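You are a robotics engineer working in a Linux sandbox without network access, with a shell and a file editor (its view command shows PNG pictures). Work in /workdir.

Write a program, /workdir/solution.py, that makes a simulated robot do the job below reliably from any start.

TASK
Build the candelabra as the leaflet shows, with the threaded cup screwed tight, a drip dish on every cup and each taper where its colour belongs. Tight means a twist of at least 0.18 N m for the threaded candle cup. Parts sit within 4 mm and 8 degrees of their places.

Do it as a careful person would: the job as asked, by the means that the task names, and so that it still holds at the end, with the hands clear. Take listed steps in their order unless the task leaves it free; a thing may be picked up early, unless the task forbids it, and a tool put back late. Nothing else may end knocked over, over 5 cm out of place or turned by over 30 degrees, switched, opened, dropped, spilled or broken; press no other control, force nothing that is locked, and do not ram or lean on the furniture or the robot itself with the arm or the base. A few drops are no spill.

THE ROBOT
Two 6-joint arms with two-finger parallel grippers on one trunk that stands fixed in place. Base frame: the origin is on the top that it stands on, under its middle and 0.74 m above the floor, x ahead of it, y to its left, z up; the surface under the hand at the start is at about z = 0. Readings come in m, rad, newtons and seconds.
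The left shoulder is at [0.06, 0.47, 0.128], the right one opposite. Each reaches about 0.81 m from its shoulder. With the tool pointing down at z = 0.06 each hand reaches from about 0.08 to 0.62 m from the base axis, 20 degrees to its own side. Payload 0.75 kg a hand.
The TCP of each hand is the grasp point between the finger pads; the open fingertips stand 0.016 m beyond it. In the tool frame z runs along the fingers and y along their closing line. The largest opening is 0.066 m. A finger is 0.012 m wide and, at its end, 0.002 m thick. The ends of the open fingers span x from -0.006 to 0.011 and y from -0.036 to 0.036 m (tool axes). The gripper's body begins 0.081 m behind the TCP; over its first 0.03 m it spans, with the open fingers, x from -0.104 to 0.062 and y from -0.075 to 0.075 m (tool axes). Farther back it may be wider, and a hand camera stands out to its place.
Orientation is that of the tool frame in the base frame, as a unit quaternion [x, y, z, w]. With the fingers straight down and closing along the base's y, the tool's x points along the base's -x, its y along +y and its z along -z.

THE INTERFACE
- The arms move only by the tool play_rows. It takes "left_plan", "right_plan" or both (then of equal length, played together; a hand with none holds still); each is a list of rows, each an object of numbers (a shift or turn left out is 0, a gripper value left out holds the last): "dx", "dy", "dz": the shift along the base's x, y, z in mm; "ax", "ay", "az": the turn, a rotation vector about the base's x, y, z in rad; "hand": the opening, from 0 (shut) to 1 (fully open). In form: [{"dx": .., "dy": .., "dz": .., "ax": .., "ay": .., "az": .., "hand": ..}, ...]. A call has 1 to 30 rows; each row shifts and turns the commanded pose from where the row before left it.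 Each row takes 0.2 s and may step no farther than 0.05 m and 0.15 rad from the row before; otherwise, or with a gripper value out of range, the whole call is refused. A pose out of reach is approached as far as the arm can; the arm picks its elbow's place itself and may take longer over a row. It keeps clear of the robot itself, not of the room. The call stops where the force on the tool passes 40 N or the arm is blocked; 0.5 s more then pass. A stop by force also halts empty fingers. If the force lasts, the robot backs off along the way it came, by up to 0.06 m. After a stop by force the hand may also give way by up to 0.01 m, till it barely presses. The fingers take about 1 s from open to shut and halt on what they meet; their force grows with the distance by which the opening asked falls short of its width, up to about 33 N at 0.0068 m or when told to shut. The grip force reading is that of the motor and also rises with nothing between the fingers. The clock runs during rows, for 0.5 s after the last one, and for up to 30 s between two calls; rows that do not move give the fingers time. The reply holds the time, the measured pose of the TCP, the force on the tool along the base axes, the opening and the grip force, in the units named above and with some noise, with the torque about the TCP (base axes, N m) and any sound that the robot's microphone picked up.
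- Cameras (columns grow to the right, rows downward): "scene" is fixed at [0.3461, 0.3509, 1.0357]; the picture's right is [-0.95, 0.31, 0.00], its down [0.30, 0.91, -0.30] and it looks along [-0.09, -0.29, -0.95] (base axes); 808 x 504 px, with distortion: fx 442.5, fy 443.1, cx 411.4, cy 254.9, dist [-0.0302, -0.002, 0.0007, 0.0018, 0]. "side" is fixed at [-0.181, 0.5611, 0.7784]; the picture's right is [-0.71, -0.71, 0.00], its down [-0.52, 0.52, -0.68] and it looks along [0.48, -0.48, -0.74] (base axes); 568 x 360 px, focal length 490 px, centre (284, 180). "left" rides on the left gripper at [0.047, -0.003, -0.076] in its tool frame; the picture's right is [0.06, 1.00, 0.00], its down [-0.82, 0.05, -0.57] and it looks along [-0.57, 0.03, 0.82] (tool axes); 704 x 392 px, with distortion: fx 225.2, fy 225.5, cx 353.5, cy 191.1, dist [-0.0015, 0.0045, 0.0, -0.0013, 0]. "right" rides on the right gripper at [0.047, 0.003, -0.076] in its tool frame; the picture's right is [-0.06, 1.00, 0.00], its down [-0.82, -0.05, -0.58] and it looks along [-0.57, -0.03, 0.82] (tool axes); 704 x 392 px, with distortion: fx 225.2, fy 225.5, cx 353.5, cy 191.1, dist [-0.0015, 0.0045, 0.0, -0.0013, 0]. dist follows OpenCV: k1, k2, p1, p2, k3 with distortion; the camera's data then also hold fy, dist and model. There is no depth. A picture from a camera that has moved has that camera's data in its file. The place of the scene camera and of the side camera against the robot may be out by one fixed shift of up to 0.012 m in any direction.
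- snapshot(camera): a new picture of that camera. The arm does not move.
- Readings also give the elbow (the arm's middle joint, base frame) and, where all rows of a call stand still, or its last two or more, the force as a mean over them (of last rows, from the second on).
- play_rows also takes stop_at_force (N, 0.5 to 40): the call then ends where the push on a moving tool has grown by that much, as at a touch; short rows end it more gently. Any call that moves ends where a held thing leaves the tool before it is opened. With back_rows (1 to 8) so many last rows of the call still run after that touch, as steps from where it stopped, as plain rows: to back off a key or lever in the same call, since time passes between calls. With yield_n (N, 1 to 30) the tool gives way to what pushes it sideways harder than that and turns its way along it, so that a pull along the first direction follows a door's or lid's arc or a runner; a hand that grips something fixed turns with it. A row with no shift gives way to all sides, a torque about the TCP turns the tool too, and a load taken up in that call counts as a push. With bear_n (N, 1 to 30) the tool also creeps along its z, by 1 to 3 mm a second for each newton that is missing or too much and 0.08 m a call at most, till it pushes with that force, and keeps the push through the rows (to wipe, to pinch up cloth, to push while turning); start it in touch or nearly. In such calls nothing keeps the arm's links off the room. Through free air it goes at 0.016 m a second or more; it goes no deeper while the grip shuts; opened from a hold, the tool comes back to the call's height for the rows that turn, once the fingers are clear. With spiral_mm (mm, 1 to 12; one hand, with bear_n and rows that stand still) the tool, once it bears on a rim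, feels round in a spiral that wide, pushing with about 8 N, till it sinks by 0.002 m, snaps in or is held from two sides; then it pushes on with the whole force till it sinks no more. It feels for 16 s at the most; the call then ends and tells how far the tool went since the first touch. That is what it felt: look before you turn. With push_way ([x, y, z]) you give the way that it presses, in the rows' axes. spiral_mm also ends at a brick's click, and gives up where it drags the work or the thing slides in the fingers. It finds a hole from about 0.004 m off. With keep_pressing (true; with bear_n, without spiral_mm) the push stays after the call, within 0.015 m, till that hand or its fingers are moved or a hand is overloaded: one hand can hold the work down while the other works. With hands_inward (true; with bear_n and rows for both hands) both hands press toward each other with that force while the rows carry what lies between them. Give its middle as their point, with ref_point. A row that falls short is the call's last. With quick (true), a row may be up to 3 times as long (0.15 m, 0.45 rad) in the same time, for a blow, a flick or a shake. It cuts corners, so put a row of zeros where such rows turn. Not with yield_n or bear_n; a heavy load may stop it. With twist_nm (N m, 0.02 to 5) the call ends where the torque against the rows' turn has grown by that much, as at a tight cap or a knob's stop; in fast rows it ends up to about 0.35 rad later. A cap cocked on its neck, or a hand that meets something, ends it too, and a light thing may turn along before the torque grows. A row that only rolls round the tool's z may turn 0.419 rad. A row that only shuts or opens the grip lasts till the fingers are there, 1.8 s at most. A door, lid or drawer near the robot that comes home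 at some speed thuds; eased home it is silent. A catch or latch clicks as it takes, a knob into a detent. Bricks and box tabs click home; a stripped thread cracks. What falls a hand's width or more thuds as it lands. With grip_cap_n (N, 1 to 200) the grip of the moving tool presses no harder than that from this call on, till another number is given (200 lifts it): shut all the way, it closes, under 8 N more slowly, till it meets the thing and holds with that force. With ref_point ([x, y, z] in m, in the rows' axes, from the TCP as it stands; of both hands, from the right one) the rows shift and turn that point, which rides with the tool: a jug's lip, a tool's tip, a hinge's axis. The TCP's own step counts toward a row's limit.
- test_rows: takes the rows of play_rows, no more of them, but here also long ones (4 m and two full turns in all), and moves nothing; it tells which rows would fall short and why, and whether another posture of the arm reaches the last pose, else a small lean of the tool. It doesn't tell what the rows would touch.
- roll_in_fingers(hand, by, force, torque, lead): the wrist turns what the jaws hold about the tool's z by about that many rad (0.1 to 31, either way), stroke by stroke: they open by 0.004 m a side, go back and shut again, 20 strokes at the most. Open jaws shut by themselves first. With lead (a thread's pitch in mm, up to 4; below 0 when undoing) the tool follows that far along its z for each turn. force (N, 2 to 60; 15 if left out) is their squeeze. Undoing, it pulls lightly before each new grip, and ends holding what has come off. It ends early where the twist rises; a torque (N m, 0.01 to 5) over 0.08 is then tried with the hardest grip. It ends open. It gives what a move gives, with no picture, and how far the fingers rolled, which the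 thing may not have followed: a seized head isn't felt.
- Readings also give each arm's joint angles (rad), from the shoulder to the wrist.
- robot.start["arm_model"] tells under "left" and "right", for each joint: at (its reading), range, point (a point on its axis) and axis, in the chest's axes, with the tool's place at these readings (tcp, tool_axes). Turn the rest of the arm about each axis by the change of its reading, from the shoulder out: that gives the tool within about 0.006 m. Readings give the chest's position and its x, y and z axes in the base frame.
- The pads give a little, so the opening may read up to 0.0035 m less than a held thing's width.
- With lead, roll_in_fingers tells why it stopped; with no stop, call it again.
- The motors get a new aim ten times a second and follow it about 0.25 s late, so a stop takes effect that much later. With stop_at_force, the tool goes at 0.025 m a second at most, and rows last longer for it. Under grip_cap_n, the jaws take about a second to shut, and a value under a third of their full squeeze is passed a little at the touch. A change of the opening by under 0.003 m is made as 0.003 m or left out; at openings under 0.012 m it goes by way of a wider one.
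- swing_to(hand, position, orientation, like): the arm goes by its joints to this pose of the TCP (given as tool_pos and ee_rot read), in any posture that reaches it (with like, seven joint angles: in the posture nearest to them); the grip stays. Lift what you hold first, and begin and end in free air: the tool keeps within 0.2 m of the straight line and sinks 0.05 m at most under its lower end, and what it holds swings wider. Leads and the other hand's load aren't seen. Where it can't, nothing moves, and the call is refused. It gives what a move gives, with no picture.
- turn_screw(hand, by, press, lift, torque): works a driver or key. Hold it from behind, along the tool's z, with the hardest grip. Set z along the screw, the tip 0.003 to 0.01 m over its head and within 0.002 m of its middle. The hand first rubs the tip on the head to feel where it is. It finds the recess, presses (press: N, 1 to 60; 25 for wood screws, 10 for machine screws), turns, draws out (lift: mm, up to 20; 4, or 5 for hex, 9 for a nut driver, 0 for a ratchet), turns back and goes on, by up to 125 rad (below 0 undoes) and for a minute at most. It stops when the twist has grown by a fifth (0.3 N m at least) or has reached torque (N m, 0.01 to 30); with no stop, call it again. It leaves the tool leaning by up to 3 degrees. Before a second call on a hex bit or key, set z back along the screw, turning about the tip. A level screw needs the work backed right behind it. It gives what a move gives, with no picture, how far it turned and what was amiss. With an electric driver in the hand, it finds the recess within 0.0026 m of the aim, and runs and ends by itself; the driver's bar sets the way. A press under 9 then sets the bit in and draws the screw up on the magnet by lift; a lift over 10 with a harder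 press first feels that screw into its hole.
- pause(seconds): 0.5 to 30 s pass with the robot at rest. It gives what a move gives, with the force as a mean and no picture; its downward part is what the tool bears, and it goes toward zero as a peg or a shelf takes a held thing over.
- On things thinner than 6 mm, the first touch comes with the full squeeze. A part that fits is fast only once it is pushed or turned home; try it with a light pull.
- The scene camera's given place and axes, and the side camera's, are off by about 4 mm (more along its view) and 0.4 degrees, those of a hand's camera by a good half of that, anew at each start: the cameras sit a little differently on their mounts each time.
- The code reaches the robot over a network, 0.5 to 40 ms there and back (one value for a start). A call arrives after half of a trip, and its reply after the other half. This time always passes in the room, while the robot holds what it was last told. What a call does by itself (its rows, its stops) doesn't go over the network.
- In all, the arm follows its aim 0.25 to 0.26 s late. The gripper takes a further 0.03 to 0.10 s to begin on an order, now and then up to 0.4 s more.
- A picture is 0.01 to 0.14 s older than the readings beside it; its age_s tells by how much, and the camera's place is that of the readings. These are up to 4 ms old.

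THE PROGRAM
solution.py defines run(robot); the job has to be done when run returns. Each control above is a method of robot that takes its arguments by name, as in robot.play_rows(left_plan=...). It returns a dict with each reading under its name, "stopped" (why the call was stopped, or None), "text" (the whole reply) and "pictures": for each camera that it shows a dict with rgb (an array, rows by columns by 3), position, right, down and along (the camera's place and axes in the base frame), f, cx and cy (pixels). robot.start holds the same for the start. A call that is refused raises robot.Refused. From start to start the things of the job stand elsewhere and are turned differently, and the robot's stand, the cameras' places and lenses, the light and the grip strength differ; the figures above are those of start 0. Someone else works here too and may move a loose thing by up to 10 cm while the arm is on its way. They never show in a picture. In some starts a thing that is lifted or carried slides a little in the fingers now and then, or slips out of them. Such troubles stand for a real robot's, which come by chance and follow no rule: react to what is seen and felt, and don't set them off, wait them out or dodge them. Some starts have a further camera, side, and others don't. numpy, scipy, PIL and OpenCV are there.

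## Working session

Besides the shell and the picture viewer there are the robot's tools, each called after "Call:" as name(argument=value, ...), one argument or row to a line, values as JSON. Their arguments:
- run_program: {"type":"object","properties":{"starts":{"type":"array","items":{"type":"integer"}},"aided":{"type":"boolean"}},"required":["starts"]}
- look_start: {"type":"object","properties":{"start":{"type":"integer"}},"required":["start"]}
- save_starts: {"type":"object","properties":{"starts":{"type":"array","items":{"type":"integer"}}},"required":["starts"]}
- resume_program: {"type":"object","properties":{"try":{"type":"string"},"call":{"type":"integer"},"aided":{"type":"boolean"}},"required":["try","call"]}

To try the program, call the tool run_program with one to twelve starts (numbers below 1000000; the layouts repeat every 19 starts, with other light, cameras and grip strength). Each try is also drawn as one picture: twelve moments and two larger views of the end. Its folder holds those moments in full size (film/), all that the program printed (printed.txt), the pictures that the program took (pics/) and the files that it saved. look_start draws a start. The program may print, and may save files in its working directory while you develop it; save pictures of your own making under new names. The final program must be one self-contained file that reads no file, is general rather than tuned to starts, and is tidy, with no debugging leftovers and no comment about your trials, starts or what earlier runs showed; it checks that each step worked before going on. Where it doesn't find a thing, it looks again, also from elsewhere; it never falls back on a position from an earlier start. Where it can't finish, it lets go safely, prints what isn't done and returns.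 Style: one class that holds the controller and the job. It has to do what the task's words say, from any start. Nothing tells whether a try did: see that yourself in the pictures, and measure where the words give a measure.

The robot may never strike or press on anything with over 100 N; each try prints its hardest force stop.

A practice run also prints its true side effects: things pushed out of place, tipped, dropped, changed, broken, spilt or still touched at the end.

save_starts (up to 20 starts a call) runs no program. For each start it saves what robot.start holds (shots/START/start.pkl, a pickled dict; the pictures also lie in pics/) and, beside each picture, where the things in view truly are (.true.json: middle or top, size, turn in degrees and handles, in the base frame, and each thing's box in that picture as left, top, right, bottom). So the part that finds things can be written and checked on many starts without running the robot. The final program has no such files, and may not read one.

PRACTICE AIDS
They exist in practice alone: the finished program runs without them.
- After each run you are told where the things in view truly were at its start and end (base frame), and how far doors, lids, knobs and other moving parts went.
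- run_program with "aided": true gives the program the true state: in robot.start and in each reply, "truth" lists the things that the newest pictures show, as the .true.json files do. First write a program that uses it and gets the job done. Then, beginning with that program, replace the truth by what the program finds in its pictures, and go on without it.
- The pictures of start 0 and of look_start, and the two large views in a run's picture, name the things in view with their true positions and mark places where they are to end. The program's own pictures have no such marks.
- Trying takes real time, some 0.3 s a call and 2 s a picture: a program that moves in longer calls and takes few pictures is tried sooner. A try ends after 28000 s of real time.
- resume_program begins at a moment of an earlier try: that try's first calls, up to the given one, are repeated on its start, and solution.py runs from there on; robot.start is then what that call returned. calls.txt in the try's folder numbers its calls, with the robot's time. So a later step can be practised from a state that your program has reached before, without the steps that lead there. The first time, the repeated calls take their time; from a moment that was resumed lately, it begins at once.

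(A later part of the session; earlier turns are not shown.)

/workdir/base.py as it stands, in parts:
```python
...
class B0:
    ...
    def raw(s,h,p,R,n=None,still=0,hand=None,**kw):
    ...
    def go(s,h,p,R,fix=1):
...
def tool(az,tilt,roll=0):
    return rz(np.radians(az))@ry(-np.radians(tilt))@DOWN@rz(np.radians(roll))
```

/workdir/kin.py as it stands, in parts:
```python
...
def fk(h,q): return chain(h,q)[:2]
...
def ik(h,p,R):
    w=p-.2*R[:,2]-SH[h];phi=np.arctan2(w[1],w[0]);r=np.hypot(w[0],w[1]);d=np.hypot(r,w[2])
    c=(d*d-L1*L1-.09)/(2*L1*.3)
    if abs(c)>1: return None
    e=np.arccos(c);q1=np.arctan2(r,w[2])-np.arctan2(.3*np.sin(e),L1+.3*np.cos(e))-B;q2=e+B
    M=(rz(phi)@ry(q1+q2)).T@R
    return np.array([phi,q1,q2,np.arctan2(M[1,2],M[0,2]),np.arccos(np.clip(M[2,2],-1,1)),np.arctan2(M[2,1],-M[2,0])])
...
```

```bash
cd /workdir && cat vis.py models.py dims.json
```

```text
import numpy as np, cv2
from kin import *
class Cam:
    def __init__(s,pic):
        s.f=np.array([pic['f'],pic.get('fy',pic['f'])]);s.c=np.array([pic['cx'],pic['cy']]);s.k=np.array(pic.get('dist',[0]*5),float)
        R=np.array([pic['right'],pic['down'],pic['along']],float).T;U,_,Vt=np.linalg.svd(R);s.R=U@Vt;s.p=np.array(pic['position'],float)
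        s.rgb=pic['rgb'];s.H,s.W=s.rgb.shape[:2];s.off=0.5
        s.img=cv2.GaussianBlur(s.rgb.astype(np.float32),(0,0),.7)
    def px(s,X):
        z=np.maximum(X[...,2],1e-4);x=X[...,0]/z;y=X[...,1]/z;r2=np.minimum(x*x+y*y,4);k=s.k
        g=1+r2*(k[0]+r2*(k[1]+r2*k[4]))
        return np.stack([x*g+2*k[2]*x*y+k[3]*(r2+2*x*x),y*g+k[2]*(r2+2*y*y)+2*k[3]*x*y],-1)*s.f+s.c-s.off
    def ray(s,uv):
        K=np.array([[s.f[0],0,s.c[0]-s.off],[0,s.f[1],s.c[1]-s.off],[0,0,1]])
        x=cv2.undistortPoints(np.array(uv,float).reshape(-1,1,2),K,s.k).reshape(-1,2)
        return np.c_[x,np.ones(len(x))]
def circ(r,z,n=40):
    a=np.arange(n)*2*np.pi/n;return np.c_[r*np.cos(a),r*np.sin(a),np.full(n,z)]
def lathe(prof,n=40): return np.array([circ(r,z,n) for r,z in prof])
def sq(h,z,n=40):
    c=circ(1,z,n);c[:,:2]*=h/np.abs(c[:,:2]).max(1,keepdims=True);return c
def octa(h,c,z):
    b=h-c;return np.array([[h,-b,z],[h,b,z],[b,h,z],[-b,h,z],[-h,b,z],[-h,-b,z],[-b,-h,z],[b,-h,z]])
def rod(path,r,n=12):
    P=np.array([[x,0,z] for x,z in path],float);T=np.gradient(P,axis=0);T/=np.linalg.norm(T,axis=1,keepdims=True)
    a=np.arange(n)*2*np.pi/n;N=np.cross(T,[0,1,0])
    return P[:,None]+r*(np.cos(a)[None,:,None]*np.array([0,1,0])+np.sin(a)[None,:,None]*N[:,None])
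class Mesh:
    def __init__(s,lofts,crease=28):
        V=[];Q=[];o=0
        for L in lofts:
            K,N=L.shape[:2];i=o+np.arange(K*N).reshape(K,N);j=np.roll(i,-1,1)
            Q.append(np.stack([i[:-1],j[:-1],j[1:],i[1:]],-1).reshape(-1,4));V.append(L.reshape(-1,3));o+=K*N
        s.V=np.vstack(V)/1000;s.Q=np.vstack(Q);q=s.V[s.Q]
        n=np.cross(q[:,2]-q[:,0],q[:,3]-q[:,1]);s.N=n/np.maximum(np.linalg.norm(n,axis=1,keepdims=True),1e-15);s.C=q.mean(1)
        a=s.Q.ravel();b=np.roll(s.Q,-1,1).ravel();f=np.repeat(np.arange(len(s.Q)),4)
        _,uid=np.unique(np.round(s.V*1e6),axis=0,return_inverse=True);uid=uid.ravel()
        key=np.minimum(uid[a],uid[b])*len(s.V)+np.maximum(uid[a],uid[b]);o=np.argsort(key,kind='stable');m=np.nonzero((key[o][1:]==key[o][:-1])&(uid[a]!=uid[b])[o][1:])[0]
        s.E=np.c_[a[o[m]],b[o[m]]];s.F=np.c_[f[o[m]],f[o[m+1]]]
        s.sharp=(s.N[s.F[:,0]]*s.N[s.F[:,1]]).sum(1)<np.cos(np.radians(crease))
    def contour(s,cam,R,t,step=2.5):
        eye=-R.T@t;front=((eye-s.C)*s.N).sum(1)>0;f=front[s.F]
        sil=f[:,0]!=f[:,1];m=sil|(f[:,0]&s.sharp)
        X=s.V@R.T+t;m&=(X[s.E,2]>.01).all(1);E=s.E[m];sil=sil[m]
        uv=cam.px(X);L=np.minimum(np.linalg.norm(uv[E[:,1]]-uv[E[:,0]],axis=1),400);c=np.cumsum(L)
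        if not len(c): return E,np.zeros(0),sil
        at=np.arange(step/2,c[-1],step);i=np.searchsorted(c,at);u=1-(c[i]-at)/L[i]
        return E[i],u,sil[i]
    def hides(s,R,t,X,margin=.0012):
        P=(X-t)@R;eye=-R.T@t;d=((s.C-eye)*s.N).sum(1);front=d<0
        out=np.zeros(len(X),bool)
        q=(s.V@R.T+t)[s.Q[front]];ok=(q[:,:,2]>.005).all(1);q=q[ok]
        if not len(q) or not len(X): return out
        uv=q[:,:,:2]/q[:,:,2:];x=X[:,:2]/X[:,2:];lo=uv.min(1);hi=uv.max(1)
        c=np.nonzero(((x>lo.min(0))&(x<hi.max(0))).all(1))[0]
        i,k=np.nonzero((x[c,None,0]>=lo[:,0])&(x[c,None,0]<=hi[:,0])&(x[c,None,1]>=lo[:,1])&(x[c,None,1]<=hi[:,1]));i=c[i]
        e=np.roll(uv,-1,1)[k]-uv[k];w=x[i,None]-uv[k];inside=(e[...,0]*w[...,1]-e[...,1]*w[...,0]<=1e-12).all(1)
        ray=P[i]-eye;n=s.N[front][ok][k];lam=d[front][ok][k]/np.minimum((ray*n).sum(1),-1e-12)
        out[i[inside&((1-lam)*np.linalg.norm(ray,axis=1)>margin)]]=True
        return out
def profiles(cam,uv,n,L,ds=.5):
    s=np.arange(-L-1,L+1.01,ds);tg=n[:,::-1]*[1,-1];acc=0
    for o in(-1,0,1):
        p=(uv+o*tg)[:,None]+s[None,:,None]*n[:,None]
        acc=acc+cv2.remap(cam.img,p[...,0].astype(np.float32),p[...,1].astype(np.float32),cv2.INTER_LINEAR,borderMode=cv2.BORDER_REPLICATE)/3
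    return s,acc
def edges(cam,uv,n,L):
    s,P=profiles(cam,uv,n,L);g=np.linalg.norm(P[:,2:]-P[:,:-2],axis=2);s=s[1:-1]
    pk=(g[:,1:-1]>=g[:,:-2])&(g[:,1:-1]>g[:,2:])
    sc=pk*np.minimum(g[:,1:-1],40)*np.exp(-.5*(s[1:-1]/(L*.6))**2);k=sc.argmax(1)+1;i=np.arange(len(k))
    a,b,c=g[i,k-1],g[i,k],g[i,k+1]
    return s[k]+.25*(a-c)/np.minimum(a-2*b+c,-1e-6),np.where(sc.max(1)>0,b,0)
from vis import *
D0=dict(fr=66,fh=5,fr2=57,fh2=12,fnr=11,fnz=40,fkr=17,fkz=60,fn2r=11,fn2z=76,ffr=18,ffz0=82,ffz=88,ph=7.3,pc=1.3,pz0=156,ph1=5.3,pz1=160,sr=3,
 hr=18,hrt=16.5,hz=18,hs=8,cr=13,cri=10.6,cfr=19,cfz=21,cfz0=19,csr=9,csz=10,rr=4,rz0=9,rx1=34,rz1=15,rz2=5,
 br=19,bt=15,bi=10.8,cor=21.5,coi=10.8,coz=10,dr=26.8,dz=11,dz0=2,dr0=24,di=14.3,diz=3,dri=24.5,drf=21,
 tbr=14,tz0=13,tz1=16.5,tz2=19.5,tcr=13,tr=9.5,trt=8.5,tzs=106,tre=2,tze=120)
def lofts(name,d):
    g=type('o',(),d)
    if name=='foot':
        return [lathe([(0,0),(g.fr,0),(g.fr,g.fh),(g.fr2,g.fh2),(g.fnr,g.fnz),(g.fnr,g.fnz2),(g.fkr,g.fkz),(g.fn2r,g.fn2z),(g.fn2r,g.fn2z+3),(g.ffr,g.ffz0),(g.ffr,g.ffz),(0,g.ffz)],48),
          np.array([octa(g.ph,g.pc,g.ffz),octa(g.ph,g.pc,g.pz0),octa(g.ph1,g.pc,g.pz1),octa(.01,.001,g.pz1)]),lathe([(g.sr,g.pz1),(g.sr,168.7),(2,170),(0,170)],16)]
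    if name in('long','short'):
        L=110 if name=='long' else 80
        hub=np.array([sq(g.hs,g.hz),sq(g.hs,2),sq(g.hs+2,0),circ(g.hrt,0),circ(g.hr,4),circ(g.hr,g.hz-4),circ(g.hrt,g.hz),sq(g.hs,g.hz)])
        cup=lathe([(0,0),(g.csr,0),(g.csr,g.csz),(g.cfr,g.cfz-1.5),(g.cfr,g.cfz),(g.cr,g.cfz),(g.cr,46),(g.cri,46),(g.cri,22),(0,22)],32)
        r=rod([(17,g.rz0),(17+(L-17)*.12,g.rza),(17+(L-17)*.25,g.rz1),(17+(L-17)*.4,g.rzb),(17+(L-17)*.55,g.rzc),(17+(L-17)*.7,g.rz2),(L-8,g.rzd)],g.rr,16)
        return [hub,cup+[L,0,0],cup-[L,0,0],r,r*[-1,-1,1]]
    if name=='bead': return [lathe([(g.bi,24),(g.bi,0),(g.bt,0),(g.br1,6),(g.br,12),(g.br1,18),(g.bt,24),(g.bi,24)])]
    if name=='collar': return [lathe([(g.coi,g.coz),(g.coi,0),(g.cor,0),(g.cor,g.coz),(g.coi,g.coz)])]
    if name=='dish': return [lathe([(g.di,g.diz),(g.di,0),(g.dr0,0),(g.dr,g.dz0),(g.dr,g.dz),(g.dri,g.dz),(g.drf,g.dzf),(g.di,g.diz)])]
    if name=='cup': return [lathe([(0,10),(3.5,10),(3.5,1.5),(g.thr,0),(g.tbr,0),(g.tbr,g.tz0),(19,g.tz1),(19,g.tz2),(g.tcr,g.tz2),(g.tcr,46),(g.cri,46),(g.cri,22),(0,22)])]
    if name=='taper': return [lathe([(0,0),(g.tr,0),(g.trt,g.tzs),(g.tre,g.tze),(0,g.tze)],24)]
D0.update(fnz2=48,rza=15,rzb=14,rzc=9,rzd=6,br1=19,dzf=3,thr=5)
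KIND={'candelabra foot':'foot','long candelabra arm':'long','short candelabra arm':'short','china bead':'bead','china collar':'collar','drip dish':'dish','threaded candle cup':'cup','blue taper':'taper','pink taper':'taper','cream taper':'taper'}
def true_pose(t):
    k=KIND[t['name']];c=np.array(t['centre']);R=rz(np.radians(t['yaw']))
    if t['tilt']>45: R=R@ry(-np.pi/2)
    return k,R,c-R[:,2]*t['size'][2]/2
def draw(cam,objs,M,Rc,pc,s=2):
    im=cv2.resize(cam.rgb[:,:,::-1],None,fx=s,fy=s,interpolation=cv2.INTER_CUBIC)
    rel=[(M[k],Rc.T@R,Rc.T@(t-pc)) for k,R,t in objs]
    for m,R,t in rel:
        E,u,sil=m.contour(cam,R,t,step=max(1,5/s));X=(m.V[E[:,0]]*(1-u[:,None])+m.V[E[:,1]]*u[:,None])@R.T+t
        ok=np.ones(len(X),bool)
        for m2,R2,t2 in rel: ok&=~m2.hides(R2,t2,X)
        for (x,y),q in zip((cam.px(X[ok])+.5)*s-.5,sil[ok]):
            if 0<=x<im.shape[1]-1 and 0<=y<im.shape[0]-1: im[int(y+.5):int(y+.5)+1+(s>2),int(x+.5):int(x+.5)+1+(s>2)]=(255,0,255) if q else (255,0,0)
    return im
D0.update(gx0=8.15,gx1=-1.8,gt=1.75,gx2=18.25,gx3=-10.2,gt2=23.5,gz=16)
def rect(x0,x1,y0,y1,z): return np.array([[x1,y0,z],[x1,y1,z],[x0,y1,z],[x0,y0,z]],float)
def finger_lofts(d,sg):
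    g=type('o',(),d)
    a=np.array([rect(g.gx3+(g.gx3-g.gx1)*.2,g.gx2+(g.gx2-g.gx0)*.2,0,g.gt2+(g.gt2-g.gt)*.2,-44),rect(g.gx1,g.gx0,0,g.gt,g.gz),rect(-.01,.01,.99,1.01,g.gz)])
    b=np.array([rect(-.01,.01,9,9.01,-66),rect(-16,28,0,34,-66),rect(-14,28,0,34,-52),rect(-12,25,0,34,-45),rect(-11,17,0,34,-40),rect(-.01,.01,9,9.01,-41)])
    return [a,b] if sg>0 else [(a*[1,-1,1])[:,::-1],(b*[1,-1,1])[:,::-1]]
_l=lofts
def lofts(name,d): return finger_lofts(d,1) if name=='f+' else finger_lofts(d,-1) if name=='f-' else _l(name,d)
{"fr": 66.335, "fh": 6.44, "fr2": 57.612, "fh2": 11.313, "fnr": 10.618, "fnz": 39.379, "fkr": 19.998, "fkz": 62.358, "fn2r": 12.448, "fn2z": 75.075, "ffr": 19.152, "ffz0": 82.689, "ffz": 87.6, "ph": 7.959, "pc": 1.478, "pz0": 151.422, "ph1": 5.918, "pz1": 155.687, "sr": 3.658, "hr": 18, "hrt": 17.189, "hz": 18.224, "hs": 8.245, "cr": 13.491, "cri": 10.604, "cfr": 19.144, "cfz": 20.258, "cfz0": 19.71, "csr": 8.456, "csz": 11.344, "rr": 3.739, "rz0": 11.885, "rx1": 34.0, "rz1": 19.599, "rz2": 9.926, "br": 20.307, "bt": 16.515, "bi": 10.63, "cor": 21.888, "coi": 10.798, "coz": 9.496, "dr": 27.427, "dz": 8.823, "dz0": 2, "dr0": 24.5, "di": 14.668, "diz": 1.471, "dri": 25.5, "drf": 22, "tbr": 14.869, "tz0": 13.156, "tz1": 17.135, "tz2": 20.195, "tcr": 13.61, "tr": 10.93, "trt": 9.108, "tzs": 106.074, "tre": 1.64, "tze": 120, "fnz2": 41.679, "rza": 15.966, "rzb": 17.429, "rzc": 13.255, "rzd": 6.963, "br1": 19.697, "dzf": 2.2, "thr": 5.405, "gx0": 8.15, "gx1": -1.8, "gt": 1.75, "gx2": 18.25, "gx3": -10.2, "gt2": 23.5, "gz": 16}
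```

```bash
cd /workdir && cat ba.py a4.py lg.py mont.py truth.py
```

```text
from models import *
from lg import *
from truth import truth
import json,sys,os
np.set_printoptions(precision=2,suppress=True,linewidth=170,floatmode='fixed')
D=dict(D0)
if os.path.exists('dims.json'): D.update(json.load(open('dims.json')))
M={k:Mesh(lofts(k,D)) for k in list(set(KIND.values()))+['f+','f-']}
def sample(c,objs,Rc,pc,occ,M,step=2.5,maxd=.42):
    rel=[(M[k],Rc.T@R,Rc.T@(t-pc)) for k,R,t in objs];out=[]
    for i,(m,R,t) in enumerate(rel):
        if m is M['taper'] and occ: continue
        if t[2]<-.1 or np.linalg.norm(t)>maxd: continue
        E,u,sil=m.contour(c,R,t,step);Xo=m.V[E[:,0]]*(1-u[:,None])+m.V[E[:,1]]*u[:,None];X=Xo@R.T+t;uv=c.px(X)
        ok=(uv>4).all(1)&(uv<[c.W-5,c.H-5]).all(1)
        if ok.sum()<8: continue
        for m2,R2,t2 in rel+occ: ok[ok]=~m2.hides(R2,t2,X[ok])
        if ok.sum()<8: continue
        E,u,sil,Xo,X,uv=E[ok],u[ok],sil[ok],Xo[ok],X[ok],uv[ok]
        T=c.px(X+(m.V[E[:,1]]-m.V[E[:,0]])@R.T*1e-3)-uv;nn=T[:,::-1]*[1,-1];nn/=np.linalg.norm(nn,axis=1,keepdims=True)+1e-12
        out.append((i,E,u,sil,Xo,X,uv,nn))
    return out
def grad(c,X,uv,nn): return np.stack([((c.px(X+e*1e-5)-uv)*nn).sum(1)*1e5 for e in np.eye(3)],1)
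def fitmount(c,Rm,pm,gap):
    R0,p0=Rm,pm
    for it,L in enumerate([12,12,12,12,10,8,5,3,2,2]):
        W=np.r_[[1/.004**2]*3,[1/.003**2]*3];H=np.diag(W);g=W*np.r_[p0-pm,lg(R0@Rm.T)]
        fo=[('f+',np.eye(3),np.array([0,gap/2,0])),('f-',np.eye(3),np.array([0,-gap/2,0]))]
        for i,E,u,sil,Xo,X,uv,nn in sample(c,fo,Rm,pm,[],M,2):
            r,st=edges(c,uv,nn,L);w=sil*(Xo[:,2]>(.002 if it<2 else -.01 if it<4 else -.022))*(st>6)/(1+(r/(L*.25))**2)**2*2
            G=grad(c,X,uv,nn);J=np.c_[-G@Rm.T,-np.cross(X@Rm.T,G@Rm.T)];H+=J.T@(J*w[:,None]);g+=J.T@(w*r)
        dx=np.linalg.solve(H,g);Rm,pm=rv(dx[3:])@Rm,pm+dx[:3]
    return Rm,pm
def coarse(v):
    c=v['c'];S=sample(c,v['objs'],v['R'],v['p'],v['occ'],M,5)
    if not S: return
    X=np.vstack([s[5][s[3]] for s in S]);nn=np.vstack([s[7][s[3]] for s in S])
    im=cv2.GaussianBlur(c.img,(0,0),1.3);gx=cv2.Sobel(im,-1,1,0)/8;gy=cv2.Sobel(im,-1,0,1)/8
    best=(0,np.zeros(3))
    for span,n in((.08,17),(.012,7)):
        g=np.linspace(-span,span,n);W=np.array(np.meshgrid(g,g,g[::2])).reshape(3,-1).T+best[1]
        uv=np.round(c.px(np.einsum('wij,pj->wpi',rv(W),X))).astype(int);x=uv[...,0].clip(0,c.W-1);y=uv[...,1].clip(0,c.H-1)
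        sc=np.minimum(np.linalg.norm(gx[y,x]*nn[:,:1]+gy[y,x]*nn[:,1:],axis=2),12).mean(1)-np.linalg.norm(W,axis=1)*5
        best=(sc.max(),W[sc.argmax()])
    v['R']=v['R']@rv(best[1]).T
if __name__=='__main__':
  if not os.path.exists('ba.pkl'):
    views=[];worlds={}
    for run,s in(('005_start2',2),('005_start3',3),('004_start0',0)):
        d=pickle.load(open(f'shots/{s}/start.pkl','rb'));T=truth(s)
        if s==0:
            for t in T:
                if 'foot' in t['name']: t['centre']=[.176,.086,.085];t['yaw']=177
            S=[(0,list(p['pictures'])[0],list(p['pictures'].values())[0],0,r) for r,p in pickle.load(open(f'runs/{run}/log.pkl','rb'))][2:]
        else: S=snaps(run)
        objs=[list(true_pose(t)) for t in T];worlds[s]=(objs,[list(o) for o in objs]);mount={}
        for h in('left','right'):
            c=Cam(d['pictures'][h]);R=Rot.from_quat(d[h+'_ee_rot']).as_matrix();g=(R.T@c.R,R.T@(c.p-d[h+'_tool_pos']));mount[h]=(g,fitmount(c,*g,.066))
        for e in S:
            h=e[1]
            if h=='scene': continue
            c=Cam(e[2]);r=e[4];Rm,pm=mount[h][1];Rt=c.R@mount[h][0][0].T;pt=np.array(r[h+'_tool_pos']);gap=r[h+'_finger_gap']
            v=dict(s=s,h=h,c=c,r=r,Rt=Rt,pt=pt,mount=(Rm,pm),R=Rt@Rm,p=pt+Rt@pm,objs=objs,occ=[(M[k],Rm.T,Rm.T@(np.array([0,sg*gap/2,0])-pm)) for k,sg in(('f+',1),('f-',-1))])
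            v['R0'],v['p0']=v['R'],v['p'];coarse(v);views.append(v)
  else: views,worlds=pickle.load(open('ba.pkl','rb'))
  names=[n for n in D if n[0]!='g' and n not in('tze','hr','dz0','dr0','drf','dzf','dri')]
  for it,(L,free) in enumerate(eval(sys.argv[1])):
    M.update({k:Mesh(lofts(k,D)) for k in set(KIND.values())})
    dV={k:np.array([np.vstack([l.reshape(-1,3) for l in lofts(k,{**D,n:D[n]+1})])/1000-M[k].V for n in names]) for k in set(KIND.values())}
    nd=len(names);oo={s:nd+48*i for i,s in enumerate(worlds)};n=nd+48*len(worlds)+6*len(views);H=np.zeros((n,n));g=np.zeros(n);res=[]
    for j,v in enumerate(views):
        c=v['c'];o=n-6*len(views)+6*j;v['n']=0
        for i,E,u,sil,Xo,X,uv,nn in sample(c,v['objs'],v['R'],v['p'],v['occ'],M):
            k,R,t=v['objs'][i];r,st=edges(c,uv,nn,L);w=np.clip((st-5)/15,0,1)/(1+(r/(L*.3))**2)**2*1.0
            G=grad(c,X,uv,nn)@v['R'].T;Xw=X@v['R'].T
            Jd=np.einsum('dpi,pi->pd',dV[k][:,E[:,0]]*(1-u[:,None])+dV[k][:,E[:,1]]*u[:,None],G@R)
            J=np.c_[Jd,G[:,:2],np.cross(Xo@R.T,G)[:,2]*(k in('foot','long','short','cup')),-G,-np.cross(Xw,G)];ix=np.r_[:nd,oo[v['s']]+3*i+np.arange(3),o+np.arange(6)]
            H[np.ix_(ix,ix)]+=J.T@(J*w[:,None]);g[ix]+=J.T@(w*r);res+=list(r[st>15]);v['n']+=w.sum()
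        v['H']=H[o:o+6,o:o+6].copy()
        W=np.r_[[1/.008**2]*3,[1/.04**2]*3];H[o:o+6,o:o+6]+=np.diag(W);g[o:o+6]+=W*np.r_[v['p0']-v['p'],lg(v['R0']@v['R'].T)]
    for s,(objs,tr) in worlds.items():
        for i in range(16):
            o=oo[s]+3*i;W=np.array([1/.0003**2]*2+[1/.005**2]);H[o:o+3,o:o+3]+=np.diag(W);g[o:o+3]+=W*np.r_[(tr[i][2]-objs[i][2])[:2],lg(tr[i][1]@objs[i][1].T)[2]]
    H[:nd,:nd]+=np.eye(nd)*(.5 if free else 1e8)
    dx=np.linalg.solve(H,g)
    for i,nm in enumerate(names): D[nm]=round(float(D[nm]+dx[i]),3)
    for s,(objs,tr) in worlds.items():
        for i in range(16): o=oo[s]+3*i;objs[i][1]=rz(dx[o+2])@objs[i][1];objs[i][2]=objs[i][2]+[dx[o],dx[o+1],0]
    for j,v in enumerate(views): o=n-6*len(views)+6*j;v['p']=v['p']+dx[o:o+3];v['R']=rv(dx[o+3:o+6])@v['R']
    print(it,np.median(np.abs(res)).round(3),len(res))
  print({k:round(D[k],1) for k in names})
  pickle.dump((views,worlds),open('ba.pkl','wb'));json.dump(D,open('dims.json','w'))
from ba import *
import itertools
views,worlds=pickle.load(open('ba.pkl','rb'))
f=lambda v:' '.join('%6.1f'%x for x in v)
def skew(a): return np.array([[0,-a[2],a[1]],[a[2],0,-a[0]],[-a[1],a[0],0]])
def feats(h,q,sgn):
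    p,R,P,A=chain(h,q);J=jac(h,q)
    masses=[((P[1]+P[2])/2,.8,2),((P[2]+P[3])/2,.7,3),(P[3]+.08*R[:,2],.9,6)]
    tau=np.array([sum(m*9.81*np.cross(c-P[j],[0,0,-1])@A[j] for c,m,n in masses if j<n) for j in range(6)])
    cam=np.cross(R@[-.06,0,0],[0,0,-1.5])@A.T
    F={'off':(J,.04),'tool':(np.vstack([R,0*R]),.005),'toolR':(np.vstack([0*R,R]),.02),'base':(np.vstack([np.eye(3),np.zeros((3,3))]),.005),
       'baseR':(np.vstack([-skew(p-P[0]),np.eye(3)])[:,:2],.01),'grav':((J*tau)[:,1:5],np.array([.01,.02,.05,.05])),'play':((J*np.tanh(tau/.05))[:,3:4],.02),'cam':((J*cam)[:,5:],.1),'gain':(J*(q-[0,0,1.6,0,1.3,0]),.01),
       'sin':(np.c_[J*np.sin(q),J*np.cos(q)],.01),'lash':(J*sgn,.005),'len':(np.vstack([np.c_[P[2]-P[1],P[3]-P[2]]/.3,np.zeros((3,2))]),.002)}
    return F
data={}
for run,s in(('005_start2',2),('005_start3',3)):
    last={};sg={}
    for e in pickle.load(open(f'runs/{run}/log.pkl','rb')):
        if e[0]=='move':
            h=e[1];q=readq(e[4],h);d=q-last.get(h,q);sg[h]=np.clip(sg.get(h,0)+d/.005,-1,1);last[h]=q;data[s,e[4]['time_s']]=dict(sg)
def fit(s,h,use,show=False):
    rows=[]
    for v in views:
        if (v['s'],v['h'])!=(s,h): continue
        q=readq(v['r'],h)
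        if q[4]<.4: continue
        Rm,pm=v['mount'];R=v['R']@Rm.T;p=v['p']-R@pm
        T=np.eye(6);T[:3,3:]=-skew(R@pm)
        H=T.T@v['H']@T/4;C=np.linalg.inv(H+np.eye(6))+np.diag([.0004**2]*3+[.0015**2]*3)
        F=feats(h,q,data.get((s,v['r']['time_s']),{}).get(h,np.zeros(6)))
        rows.append((np.hstack([F[k][0]*F[k][1] for k in use]),np.r_[p-v['pt'],lg(R@v['Rt'].T)],C,q))
    n=rows[0][0].shape[1];A=np.eye(n);b=np.zeros(n);c=0;ld=0
    for J,y,C,q in rows: W=np.linalg.inv(C);A+=J.T@W@J;b+=J.T@W@y;c+=y@W@y
    x=np.linalg.solve(A,b);chi=c-x@b
    if show:
        i=0
        for k in use: m=F[k][0].shape[1];print('  ',k,f(x[i:i+m]*F[k][1]*1000));i+=m
        if show>1:
          for J,y,C,q in rows:
            if np.sqrt(np.diag(C))[:3].max()<.002: print(f(q),'|',f((y-J@x)*1000),'|',f(np.sqrt(np.diag(C))*1000))
    return chi/len(rows)/6,chi+np.linalg.slogdet(A)[1]
if __name__=='__main__':
  K=[(s,h) for s in(0,2,3) for h in('left','right')]
  for use in(['off'],['off','tool'],['off','base'],['off','tool','toolR'],['off','tool','base'],['off','tool','grav'],['off','tool','grav','base','baseR'],['off','tool','grav','lash'],['off','tool','grav','gain'],['off','tool','grav','sin'],['off','tool','grav','play','cam'],['off','tool','grav','len'],['off','tool','toolR','grav','base','baseR','sin','lash','play','cam']):
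    r=np.array([fit(s,h,use) for s,h in K]);print(f(r[:,0]),'ev %.0f'%r[:,1].sum(),use)
import pickle,cv2,numpy as np
from mont import mont
def snaps(run): return [e for e in pickle.load(open(f'runs/{run}/log.pkl','rb')) if e[0]=='snap']
def bgr(e): return np.ascontiguousarray(e[2]['rgb'][:,:,::-1])
def crop(im,x0,y0,x1,y1,s,label=None,flip=False):
    c=cv2.resize(im[y0:y1,x0:x1],None,fx=s,fy=s,interpolation=cv2.INTER_CUBIC)
    if flip: c=np.ascontiguousarray(c[::-1,::-1])
    if label is not None: cv2.putText(c,str(label),(4,16),0,.6,(0,0,255),2)
    return c
import cv2,sys,numpy as np,os
def mont(files,out,cols=2,scale=1.0):
    ims=[]
    for f in files:
        im=cv2.imread(f) if isinstance(f,str) else f
        im=cv2.resize(im,None,fx=scale,fy=scale,interpolation=cv2.INTER_AREA if scale<1 else cv2.INTER_CUBIC)
        if isinstance(f,str): cv2.putText(im,os.path.basename(f),(5,15),0,0.5,(0,0,255),1)
        ims.append(im)
    H=max(i.shape[0] for i in ims);W=max(i.shape[1] for i in ims)
    rows=-(-len(ims)//cols)
    M=np.zeros((rows*H,cols*W,3),np.uint8)
    for k,im in enumerate(ims): M[k//cols*H:k//cols*H+im.shape[0],k%cols*W:k%cols*W+im.shape[1]]=im
    cv2.imwrite(out,M)
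if __name__=='__main__':
    mont(sys.argv[4:],sys.argv[1],int(sys.argv[2]),float(sys.argv[3]))
import json,glob,pickle,numpy as np
def truth(s):
    out=[]
    for f in sorted(glob.glob(f'/workdir/shots/{s}/pics/*.true.json')):
        for t in json.load(open(f))['things']:
            if not any(o['name']==t['name'] and np.allclose(o['centre'],t['centre'],atol=.003) for o in out): out.append(t)
    return sorted(out,key=lambda t:t['name'])
if __name__=='__main__':
  for s in range(19):
    d=pickle.load(open(f'shots/{s}/start.pkl','rb'))
    print(s,list(d['pictures']),d['left_tool_pos'],d['right_tool_pos'],d['arm_model']['left']['point'][1],d['arm_model']['right']['point'][1],d['chest position'],d['pictures']['scene']['position'],d['pictures']['scene']['f'],d['pictures']['left']['f'],d['pictures']['left']['rgb'].shape)
    print('   ','; '.join(f"{t['name'].replace('candelabra ','').replace('china ','').replace('drip ','').replace('threaded candle ','')} {t['centre'][0]},{t['centre'][1]} {t['yaw']:.0f}"+(f" t{t['tilt']}" if t['tilt'] else '') for t in truth(s) if 'taper' not in t['name'] or 'cream' in t['name']))
```

View /workdir/start0/pics/000_scene.png

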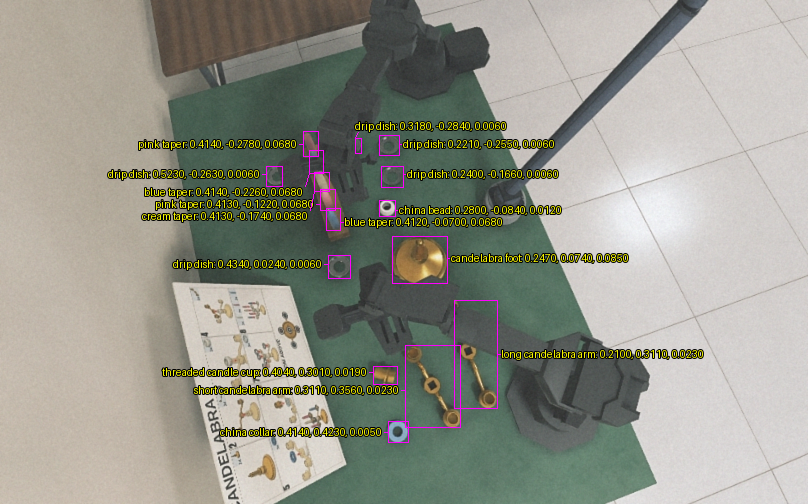

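```bash
cd /workdir && python truth.py | cut -c1-420; ls shots/0 shots/0/pics; python -c "
import json;d=json.load(open('shots/0/pics/000_scene.true.json'));print({k:v for k,v in d.items() if k!='things'});print(d['things'][:3])"
```

```text
0 ['scene', 'right', 'left', 'side'] [0.3565, 0.2198, 0.2308] [0.3484, -0.0631, 0.2283] [0.06, 0.47, 0.0] [0.06, -0.47, 0.0] [-0.0, -0.0, 0.1278] [0.3461 0.3509 1.0357] 442.5 225.2 (392, 704, 3)
    foot 0.247,0.074 178; bead 0.28,-0.084 81; collar 0.414,0.423 61; cream taper 0.413,-0.174 1; dish 0.221,-0.255 -142; dish 0.523,-0.263 21; dish 0.318,-0.284 135; dish 0.434,0.024 142; dish 0.24,-0.166 106; long arm 0.21,0.311 92; short arm 0.311,0.356 103; cup 0.404,0.301 146 t90
1 ['scene', 'right', 'left', 'side'] [0.3338, 0.119, 0.2299] [0.3235, -0.1449, 0.2763] [0.06, 0.47, 0.0] [0.06, -0.47, 0.0] [0.0001, 0.0001, 0.1282] [-0.0867  0.2802  1.4536] 665.4 225.2 (392, 704, 3)
    foot 0.329,0.085 166; bead 0.384,0.24 70; collar 0.481,0.3 172; cream taper 0.42,-0.175 0; dish 0.21,-0.204 17; dish 0.512,-0.146 61; dish 0.185,-0.343 174; dish 0.468,0.029 -63; dish 0.283,-0.095 112; long arm 0.148,0.156 -70; short arm 0.285,0.288 -103; cup 0.47,0.141 139 t90
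2 ['scene', 'right', 'left', 'side'] [0.3133, 0.1656, 0.231] [0.3287, -0.1317, 0.2304] [0.06, 0.47, 0.0] [0.06, -0.47, 0.0] [0.0001, 0.0, 0.128] [-0.2109  0.0301  1.3569] 665.4 225.2 (392, 704, 3)
    foot 0.279,0.058 9; bead 0.118,0.264 -80; collar 0.321,0.477 -28; cream taper 0.411,-0.139 -4; dish 0.333,0.229 40; dish 0.049,-0.13 162; dish 0.251,-0.178 -34; dish 0.249,-0.307 11; dish 0.153,-0.081 87; long arm 0.303,0.345 -4; short arm 0.411,0.15 -92; cup 0.163,0.175 -165 t90
3 ['scene', 'right', 'left', 'side'] [0.3635, 0.2073, 0.2311] [0.2752, -0.0927, 0.2763] [0.06, 0.47, 0.0] [0.06, -0.47, 0.0] [-0.0001, -0.0, 0.128] [0.3793 0.1841 1.0646] 436.8 225.2 (392, 704, 3)
    foot 0.297,0.002 3; bead 0.28,0.169 37; collar 0.421,0.433 78; cream taper 0.42,-0.175 0; dish 0.48,0.027 74; dish 0.312,-0.201 -159; dish 0.594,-0.148 -112; dish 0.143,-0.089 -4; dish 0.508,-0.122 144; long arm 0.179,0.248 90; short arm 0.285,0.327 58; cup 0.412,0.289 72 t90
4 ['scene', 'right', 'left', 'side'] [0.3778, 0.2398, 0.2306] [0.3796, -0.6439, 0.2134] [0.06, 0.47, 0.0] [0.06, -0.47, 0.0] [0.0001, -0.0002, 0.1281] [ 0.0139 -0.1691  1.2347] 665.4 225.2 (392, 704, 3)
    foot 0.31,0.072 -87; bead 0.463,0.358 -12; collar 0.474,0.179 -142; cream taper 0.476,-0.149 11; dish 0.296,-0.057 -166; dish 0.154,0.137 90; dish 0.117,0.044 44; dish 0.24,-0.268 -113; dish 0.325,-0.313 27; long arm 0.122,0.243 165; short arm 0.299,0.264 -94; cup 0.395,0.295 0 t90
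5 ['scene', 'right', 'left', 'side'] [0.3266, 0.1377, 0.2302] [0.3216, -0.1479, 0.2304] [0.06, 0.47, 0.0] [0.06, -0.47, 0.0] [0.0, -0.0001, 0.1279] [-0.2964 -0.0121  1.448 ] 665.4 225.2 (392, 704, 3)
    foot 0.312,0.121 85; bead 0.266,-0.072 -129; collar 0.477,0.035 -153; cream taper 0.43,-0.15 -6; dish 0.032,-0.132 -20; dish 0.188,-0.125 172; dish 0.166,-0.298 -159; dish 0.419,-0.427 169; dish 0.256,-0.205 -72; long arm 0.386,0.312 -137; short arm 0.105,0.162 -72; cup 0.431,0.13 -123 t90
6 ['scene', 'right', 'left', 'side'] [0.3442, 0.0845, 0.2289] [0.3306, -0.2563, 0.2314] [0.06, 0.47, 0.0] [0.06, -0.47, 0.0] [0.0, 0.0001, 0.128] [0.4607 0.0444 1.0893] 419.0 225.2 (392, 704, 3)
    foot 0.314,-0.048 111; bead 0.457,0.31 95; collar 0.441,0.143 114; cream taper 0.453,-0.28 3; dish 0.312,-0.315 -106; dish 0.162,-0.063 113; dish 0.424,-0.468 160; dish 0.227,-0.249 -62; dish 0.475,-0.102 -177; long arm 0.157,0.255 60; short arm 0.307,0.213 -104; cup 0.396,0.227 99 t90
7 ['scene', 'right', 'left', 'side'] [0.3589, 0.3044, 0.2843] [0.2892, -0.0169, 0.2285] [0.06, 0.47, 0.0] [0.06, -0.47, 0.0] [0.0, -0.0, 0.128] [0.2065 0.2965 1.1358] 471.6 225.2 (392, 704, 3)
    foot 0.229,0.065 91; bead 0.086,-0.015 13; collar 0.337,0.184 -133; cream taper 0.414,-0.124 18; dish 0.133,-0.116 -58; dish 0.174,-0.215 128; dish 0.236,-0.062 152; dish 0.313,-0.345 -179; dish 0.374,0.091 -139; long arm 0.013,0.217 -65; short arm 0.15,0.278 -109; cup 0.419,0.47 153 t90
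8 ['scene', 'right', 'left', 'side'] [0.3248, 0.1414, 0.2311] [0.3314, -0.126, 0.2301] [0.06, 0.47, 0.0] [0.06, -0.47, 0.0] [0.0001, 0.0, 0.1281] [-0.1736  0.1546  1.3796] 665.4 225.2 (392, 704, 3)
    foot 0.174,0.049 -42; bead 0.11,0.196 170; collar 0.339,0.196 -172; cream taper 0.423,-0.163 -1; dish 0.561,-0.083 45; dish 0.22,-0.276 -127; dish 0.279,-0.369 -48; dish 0.32,-0.039 -102; dish 0.384,0.055 -11; long arm 0.26,0.363 -93; short arm 0.421,0.324 -99; cup 0.496,0.246 -8 t90
9 ['scene', 'right', 'left', 'side'] [0.3523, 0.0384, 0.2288] [0.415, -0.3073, 0.2305] [0.06, 0.47, 0.0] [0.06, -0.47, 0.0] [-0.0001, -0.0001, 0.128] [ 0.0065 -0.0545  1.0351] 665.4 225.2 (392, 704, 3)
    foot 0.312,-0.057 85; bead 0.443,0.061 -31; collar 0.165,-0.083 -9; cream taper 0.446,-0.291 -2; dish 0.28,-0.31 -173; dish 0.159,-0.216 90; dish 0.345,-0.219 -126; dish 0.258,-0.432 -172; dish 0.448,-0.046 82; long arm 0.125,0.24 -105; short arm 0.419,0.267 -26; cup 0.116,0.022 -66 t90
10 ['scene', 'right', 'left', 'side'] [0.3248, 0.1424, 0.2566] [0.2809, -0.0719, 0.2659] [0.06, 0.47, 0.0] [0.06, -0.47, 0.0] [-0.0, -0.0, 0.128] [0.4603 0.1148 1.146 ] 438.5 225.2 (392, 704, 3)
    foot 0.282,-0.007 -20; bead 0.407,0.449 153; collar 0.273,0.34 166; cream taper 0.416,-0.173 -2; dish 0.53,-0.045 118; dish 0.112,-0.007 -27; dish 0.132,-0.099 119; dish 0.439,0.058 36; dish 0.485,-0.381 -173; long arm 0.369,0.199 -11; short arm 0.119,0.177 107; cup 0.424,0.34 112 t90
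11 ['scene', 'right', 'left', 'side'] [0.2943, 0.2974, 0.3407] [0.2892, -0.0284, 0.2645] [0.06, 0.47, 0.0] [0.06, -0.47, 0.0] [-0.0001, -0.0001, 0.1281] [-0.1013  0.1988  1.055 ] 665.4 225.2 (392, 704, 3)
    foot 0.255,0.134 -179; bead 0.391,0.139 -43; collar 0.115,0.012 0; cream taper 0.364,-0.116 -1; dish 0.186,-0.198 101; dish 0.272,-0.048 -174; dish 0.159,-0.112 4; dish 0.536,0.082 106; dish 0.495,-0.085 -164; long arm 0.394,0.378 58; short arm 0.207,0.347 -114; cup 0.042,0.174 -154 t90
12 ['scene', 'right', 'left', 'side'] [0.3105, 0.1717, 0.2311] [0.3386, -0.104, 0.2295] [0.06, 0.47, 0.0] [0.06, -0.47, 0.0] [-0.0002, 0.0, 0.1281] [0.328  0.4089 1.3896] 665.4 225.2 (392, 704, 3)
    foot 0.366,0.061 13; bead 0.416,0.382 119; collar 0.449,0.21 -178; cream taper 0.42,-0.175 0; dish 0.093,0.011 78; dish 0.521,-0.065 108; dish 0.224,-0.161 119; dish 0.276,-0.259 -84; dish 0.633,-0.189 132; long arm 0.249,0.325 -92; short arm 0.327,0.294 -90; cup 0.097,0.232 130 t90
13 ['scene', 'right', 'left', 'side'] [0.2918, 0.2017, 0.3027] [0.3459, -0.0768, 0.2286] [0.06, 0.47, 0.0] [0.06, -0.47, 0.0] [-0.0002, 0.0001, 0.1278] [0.4226 0.1603 1.1384] 419.5 225.2 (392, 704, 3)
    foot 0.322,0.117 -80; bead 0.435,0.112 -2; collar 0.18,0.27 -71; cream taper 0.381,-0.125 20; dish 0.159,0.104 -14; dish 0.172,-0.147 -154; dish 0.542,-0.223 -59; dish 0.544,-0.084 61; dish 0.176,-0.296 -17; long arm 0.248,0.443 86; short arm 0.315,0.335 -90; cup 0.405,0.411 157 t90
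14 ['scene', 'right', 'left', 'side'] [0.3228, 0.1468, 0.2829] [0.3209, -0.1492, 0.2306] [0.06, 0.47, 0.0] [0.06, -0.47, 0.0] [-0.0002, -0.0, 0.1279] [0.1335 0.1643 1.0626] 608.0 225.2 (392, 704, 3)
    foot 0.417,0.049 -92; bead 0.474,0.19 -61; collar 0.464,0.259 10; cream taper 0.431,-0.172 2; dish 0.299,0.246 166; dish 0.202,-0.135 126; dish 0.304,-0.296 -29; dish 0.215,-0.004 30; dish 0.567,-0.037 -89; long arm 0.138,0.127 1; short arm 0.384,0.302 -87; cup 0.079,0.249 -40 t90
15 ['scene', 'right', 'left', 'side'] [0.4174, 0.3864, 0.2309] [0.2873, -0.041, 0.2507] [0.06, 0.47, 0.0] [0.06, -0.47, 0.0] [-0.0002, -0.0, 0.1279] [ 0.2787 -0.3388  1.4418] 624.3 225.2 (392, 704, 3)
    foot 0.362,0.079 -90; bead 0.485,0.072 -152; collar 0.448,0.394 86; cream taper 0.396,-0.135 -6; dish 0.302,-0.123 13; dish 0.236,0.02 157; dish 0.148,0.098 87; dish 0.481,-0.28 79; dish 0.348,-0.398 -135; long arm 0.127,0.325 170; short arm 0.32,0.272 -73; cup 0.354,0.443 -17 t90
16 ['scene', 'right', 'left', 'side'] [0.3172, 0.1578, 0.2302] [0.3225, -0.1467, 0.2763] [0.06, 0.47, 0.0] [0.06, -0.47, 0.0] [-0.0001, -0.0001, 0.128] [-0.068   0.0493  1.0801] 662.5 225.2 (392, 704, 3)
    foot 0.228,-0.06 -170; bead 0.405,0.084 160; collar 0.447,0.157 122; cream taper 0.382,-0.116 12; dish 0.539,-0.046 -89; dish 0.61,-0.152 169; dish 0.143,-0.303 -93; dish 0.425,-0.304 -9; dish 0.163,-0.196 -73; long arm 0.149,0.203 -72; short arm 0.277,0.229 92; cup 0.357,0.191 89 t90
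17 ['scene', 'right', 'left', 'side'] [0.288, 0.2072, 0.314] [0.3473, -0.0686, 0.2291] [0.06, 0.47, 0.0] [0.06, -0.47, 0.0] [-0.0001, 0.0001, 0.1281] [-0.0038  0.0891  1.0911] 583.1 225.2 (392, 704, 3)
    foot 0.172,0.038 -174; bead 0.274,0.372 -156; collar 0.352,0.106 109; cream taper 0.367,-0.093 1; dish 0.059,-0.212 -144; dish 0.071,-0.111 8; dish 0.49,-0.185 80; dish 0.185,-0.136 -30; dish 0.386,-0.287 -26; long arm 0.418,0.381 -88; short arm 0.224,0.223 30; cup 0.398,0.196 -146 t90
18 ['scene', 'right', 'left', 'side'] [0.3587, 0.2158, 0.2302] [0.3301, -0.1277, 0.2299] [0.06, 0.47, 0.0] [0.06, -0.47, 0.0] [0.0001, 0.0, 0.1281] [0.0385 0.0807 1.084 ] 665.4 225.2 (392, 704, 3)
    foot 0.268,-0.042 0; bead 0.179,0.088 -139; collar 0.404,0.284 65; cream taper 0.404,-0.045 -8; dish 0.171,-0.181 -120; dish 0.21,-0.379 20; dish 0.164,-0.276 -98; dish 0.563,-0.117 -160; dish 0.406,-0.289 -157; long arm 0.246,0.279 -96; short arm 0.315,0.285 -90; cup 0.125,0.214 102 t90
shots/0:
pics
start.pkl

shots/0/pics:
000_left.json
000_left.png
000_left.true.json
000_right.json
000_right.png
000_right.true.json
000_scene.json
000_scene.png
000_scene.true.json
000_side.json
000_side.png
000_side.true.json
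{'time_s': 0.0}
[{'name': 'candelabra foot', 'centre': [0.247, 0.074, 0.085], 'size': [0.132, 0.132, 0.17], 'yaw': 178.0, 'tilt': 0, 'foot_top_z': [0.0, 0.17], 'box': [392, 236, 447, 283]}, {'name': 'long candelabra arm', 'centre': [0.21, 0.311, 0.023], 'size': [0.258, 0.038, 0.046], 'yaw': 92.0, 'tilt': 0, 'foot_top_z': [0.0, 0.046], 'box': [454, 300, 497, 408]}, {'name': 'china bead', 'centre': [0.28, -0.084, 0.012], 'size': [0.039, 0.037, 0.024], 'yaw': 81.0, 'tilt': 0, 'foot_top_z': [0.0, 0.024], 'box': [379, 200, 395, 216]}]
```

```bash
cd /workdir && cat > e4.py <<'EOF'
def run(robot):
    b=B0(robot);h='left'
    p=np.array([.28,.10,.25]);R=tool(-60,15)
    b.go(h,p,R,fix=0)
    q0=ik(h,p,R);out=[]
    step=np.array([.5,1,.7,.5,.7,.5])*1e-3
    seq=list(range(0,13))+list(range(13,-13,-1))
    band=np.array([0,18,4,0,2,0])*1e-3
    for k,(i,sg) in enumerate([(i,1) for i in range(0,20)]+[(i,-1) for i in range(20,-14,-1)]):
        q=q0+step*i+band*sg
        b.raw(h,*fk(h,q),n=1,still=2 if k%2 else 0)
        out.append((q,b.r))
    for k in range(3):
        b.r=robot.pause(seconds=3);out.append((q,b.r))
    pickle.dump([(q,{k:v for k,v in r.items() if k not in('pictures','truth')}) for q,r in out],open('out.pkl','wb'))
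    print(b.r['text'])
EOF
cat kin.py base.py e4.py > solution.py
```

```text
(no output)
```

Call:
run_program(
  starts=[3],
  aided=true,
)

```text
start 3: the program ran to its end; ended at 62 s after 58 calls; force stops 0; side effects: none; picture: runs/008_start3/film.png
truly, at the start (base frame, m): candelabra foot middle [0.297, 0.002, 0.085], turned 3.0 degrees; long candelabra arm middle [0.179, 0.248, 0.023], turned 90.0 degrees; china bead middle [0.28, 0.169, 0.012], turned 37.0 degrees; short candelabra arm middle [0.285, 0.327, 0.023], turned 58.0 degrees; china collar middle [0.421, 0.433, 0.005], turned 78.0 degrees; drip dish middle [0.48, 0.027, 0.006], turned 74.0 degrees; blue taper middle [0.42, -0.071, 0.068], turned 0.0 degrees; drip dish middle [0.312, -0.201, 0.006], turned -159.0 degrees; blue taper middle [0.42, -0.227, 0.068], turned 0.0 degrees; drip dish middle [0.594, -0.148, 0.006], turned -112.0 degrees; pink taper middle [0.42, -0.279, 0.068], turned 0.0 degrees; drip dish middle [0.143, -0.089, 0.006], turned -4.0 degrees; pink taper middle [0.42, -0.123, 0.068], turned 0.0 degrees; drip dish middle [0.508, -0.122, 0.006], turned 144.0 degrees; cream taper middle [0.42, -0.175, 0.068], turned 0.0 degrees; threaded candle cup middle [0.412, 0.289, 0.019], turned 72.0 degrees
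truly, at the end (base frame, m): candelabra foot middle [0.297, 0.002, 0.085], turned 3.0 degrees; long candelabra arm middle [0.179, 0.248, 0.023], turned 90.0 degrees; china bead middle [0.28, 0.169, 0.012], turned 37.0 degrees; short candelabra arm middle [0.285, 0.327, 0.023], turned 58.0 degrees; china collar middle [0.421, 0.433, 0.005], turned 78.0 degrees; drip dish middle [0.48, 0.027, 0.006], turned 74.0 degrees; blue taper middle [0.42, -0.071, 0.068], turned 0.0 degrees; drip dish middle [0.312, -0.201, 0.006], turned -159.0 degrees; blue taper middle [0.42, -0.227, 0.068], turned 0.0 degrees; drip dish middle [0.594, -0.148, 0.006], turned -112.0 degrees; pink taper middle [0.42, -0.279, 0.068], turned 0.0 degrees; drip dish middle [0.143, -0.089, 0.006], turned -4.0 degrees; pink taper middle [0.42, -0.123, 0.068], turned 0.0 degrees; drip dish middle [0.508, -0.122, 0.006], turned 144.0 degrees; cream taper middle [0.42, -0.175, 0.068], turned 0.0 degrees; threaded candle cup middle [0.412, 0.289, 0.019], turned 72.0 degrees
time_s: 61.6
left_tool_pos: [0.2786, 0.0956, 0.2596]
left_ee_rot: [0.497, 0.856, -0.081, 0.12]
left_wrist_force: [2.4, -3.2, -0.8]
left_mean force: [1.94, -2.87, -0.3]
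left_ft_torque: [-0.03, 0.02, 0.01]
left_finger_gap: 0.0659
left_gripper_force: 0.0
left_joint angles: [1.03, 0.061, 0.0, 1.417, 0.026, 1.374, -0.024]
left_elbow: [0.1, 0.403, 0.424]
right_tool_pos: [0.2752, -0.0924, 0.2768]
right_ee_rot: [-0.001, 1.0, -0.007, -0.004]
right_wrist_force: [0.3, 0.6, 0.0]
right_mean force: [-0.11, -0.11, -0.09]
right_ft_torque: [-0.02, 0.0, 0.01]
right_finger_gap: 0.0659
right_gripper_force: 0.2
right_joint angles: [1.052, 0.312, 0.0, 0.983, 0.0, 1.861, 1.049]
right_elbow: [0.1341, -0.341, 0.395]
chest position: [-0.0001, -0.0, 0.128]
chest axes: [[1.0, 0.0, 0.0], [0.0, 1.0, 0.0], [0.0, 0.0, 1.0]]
```

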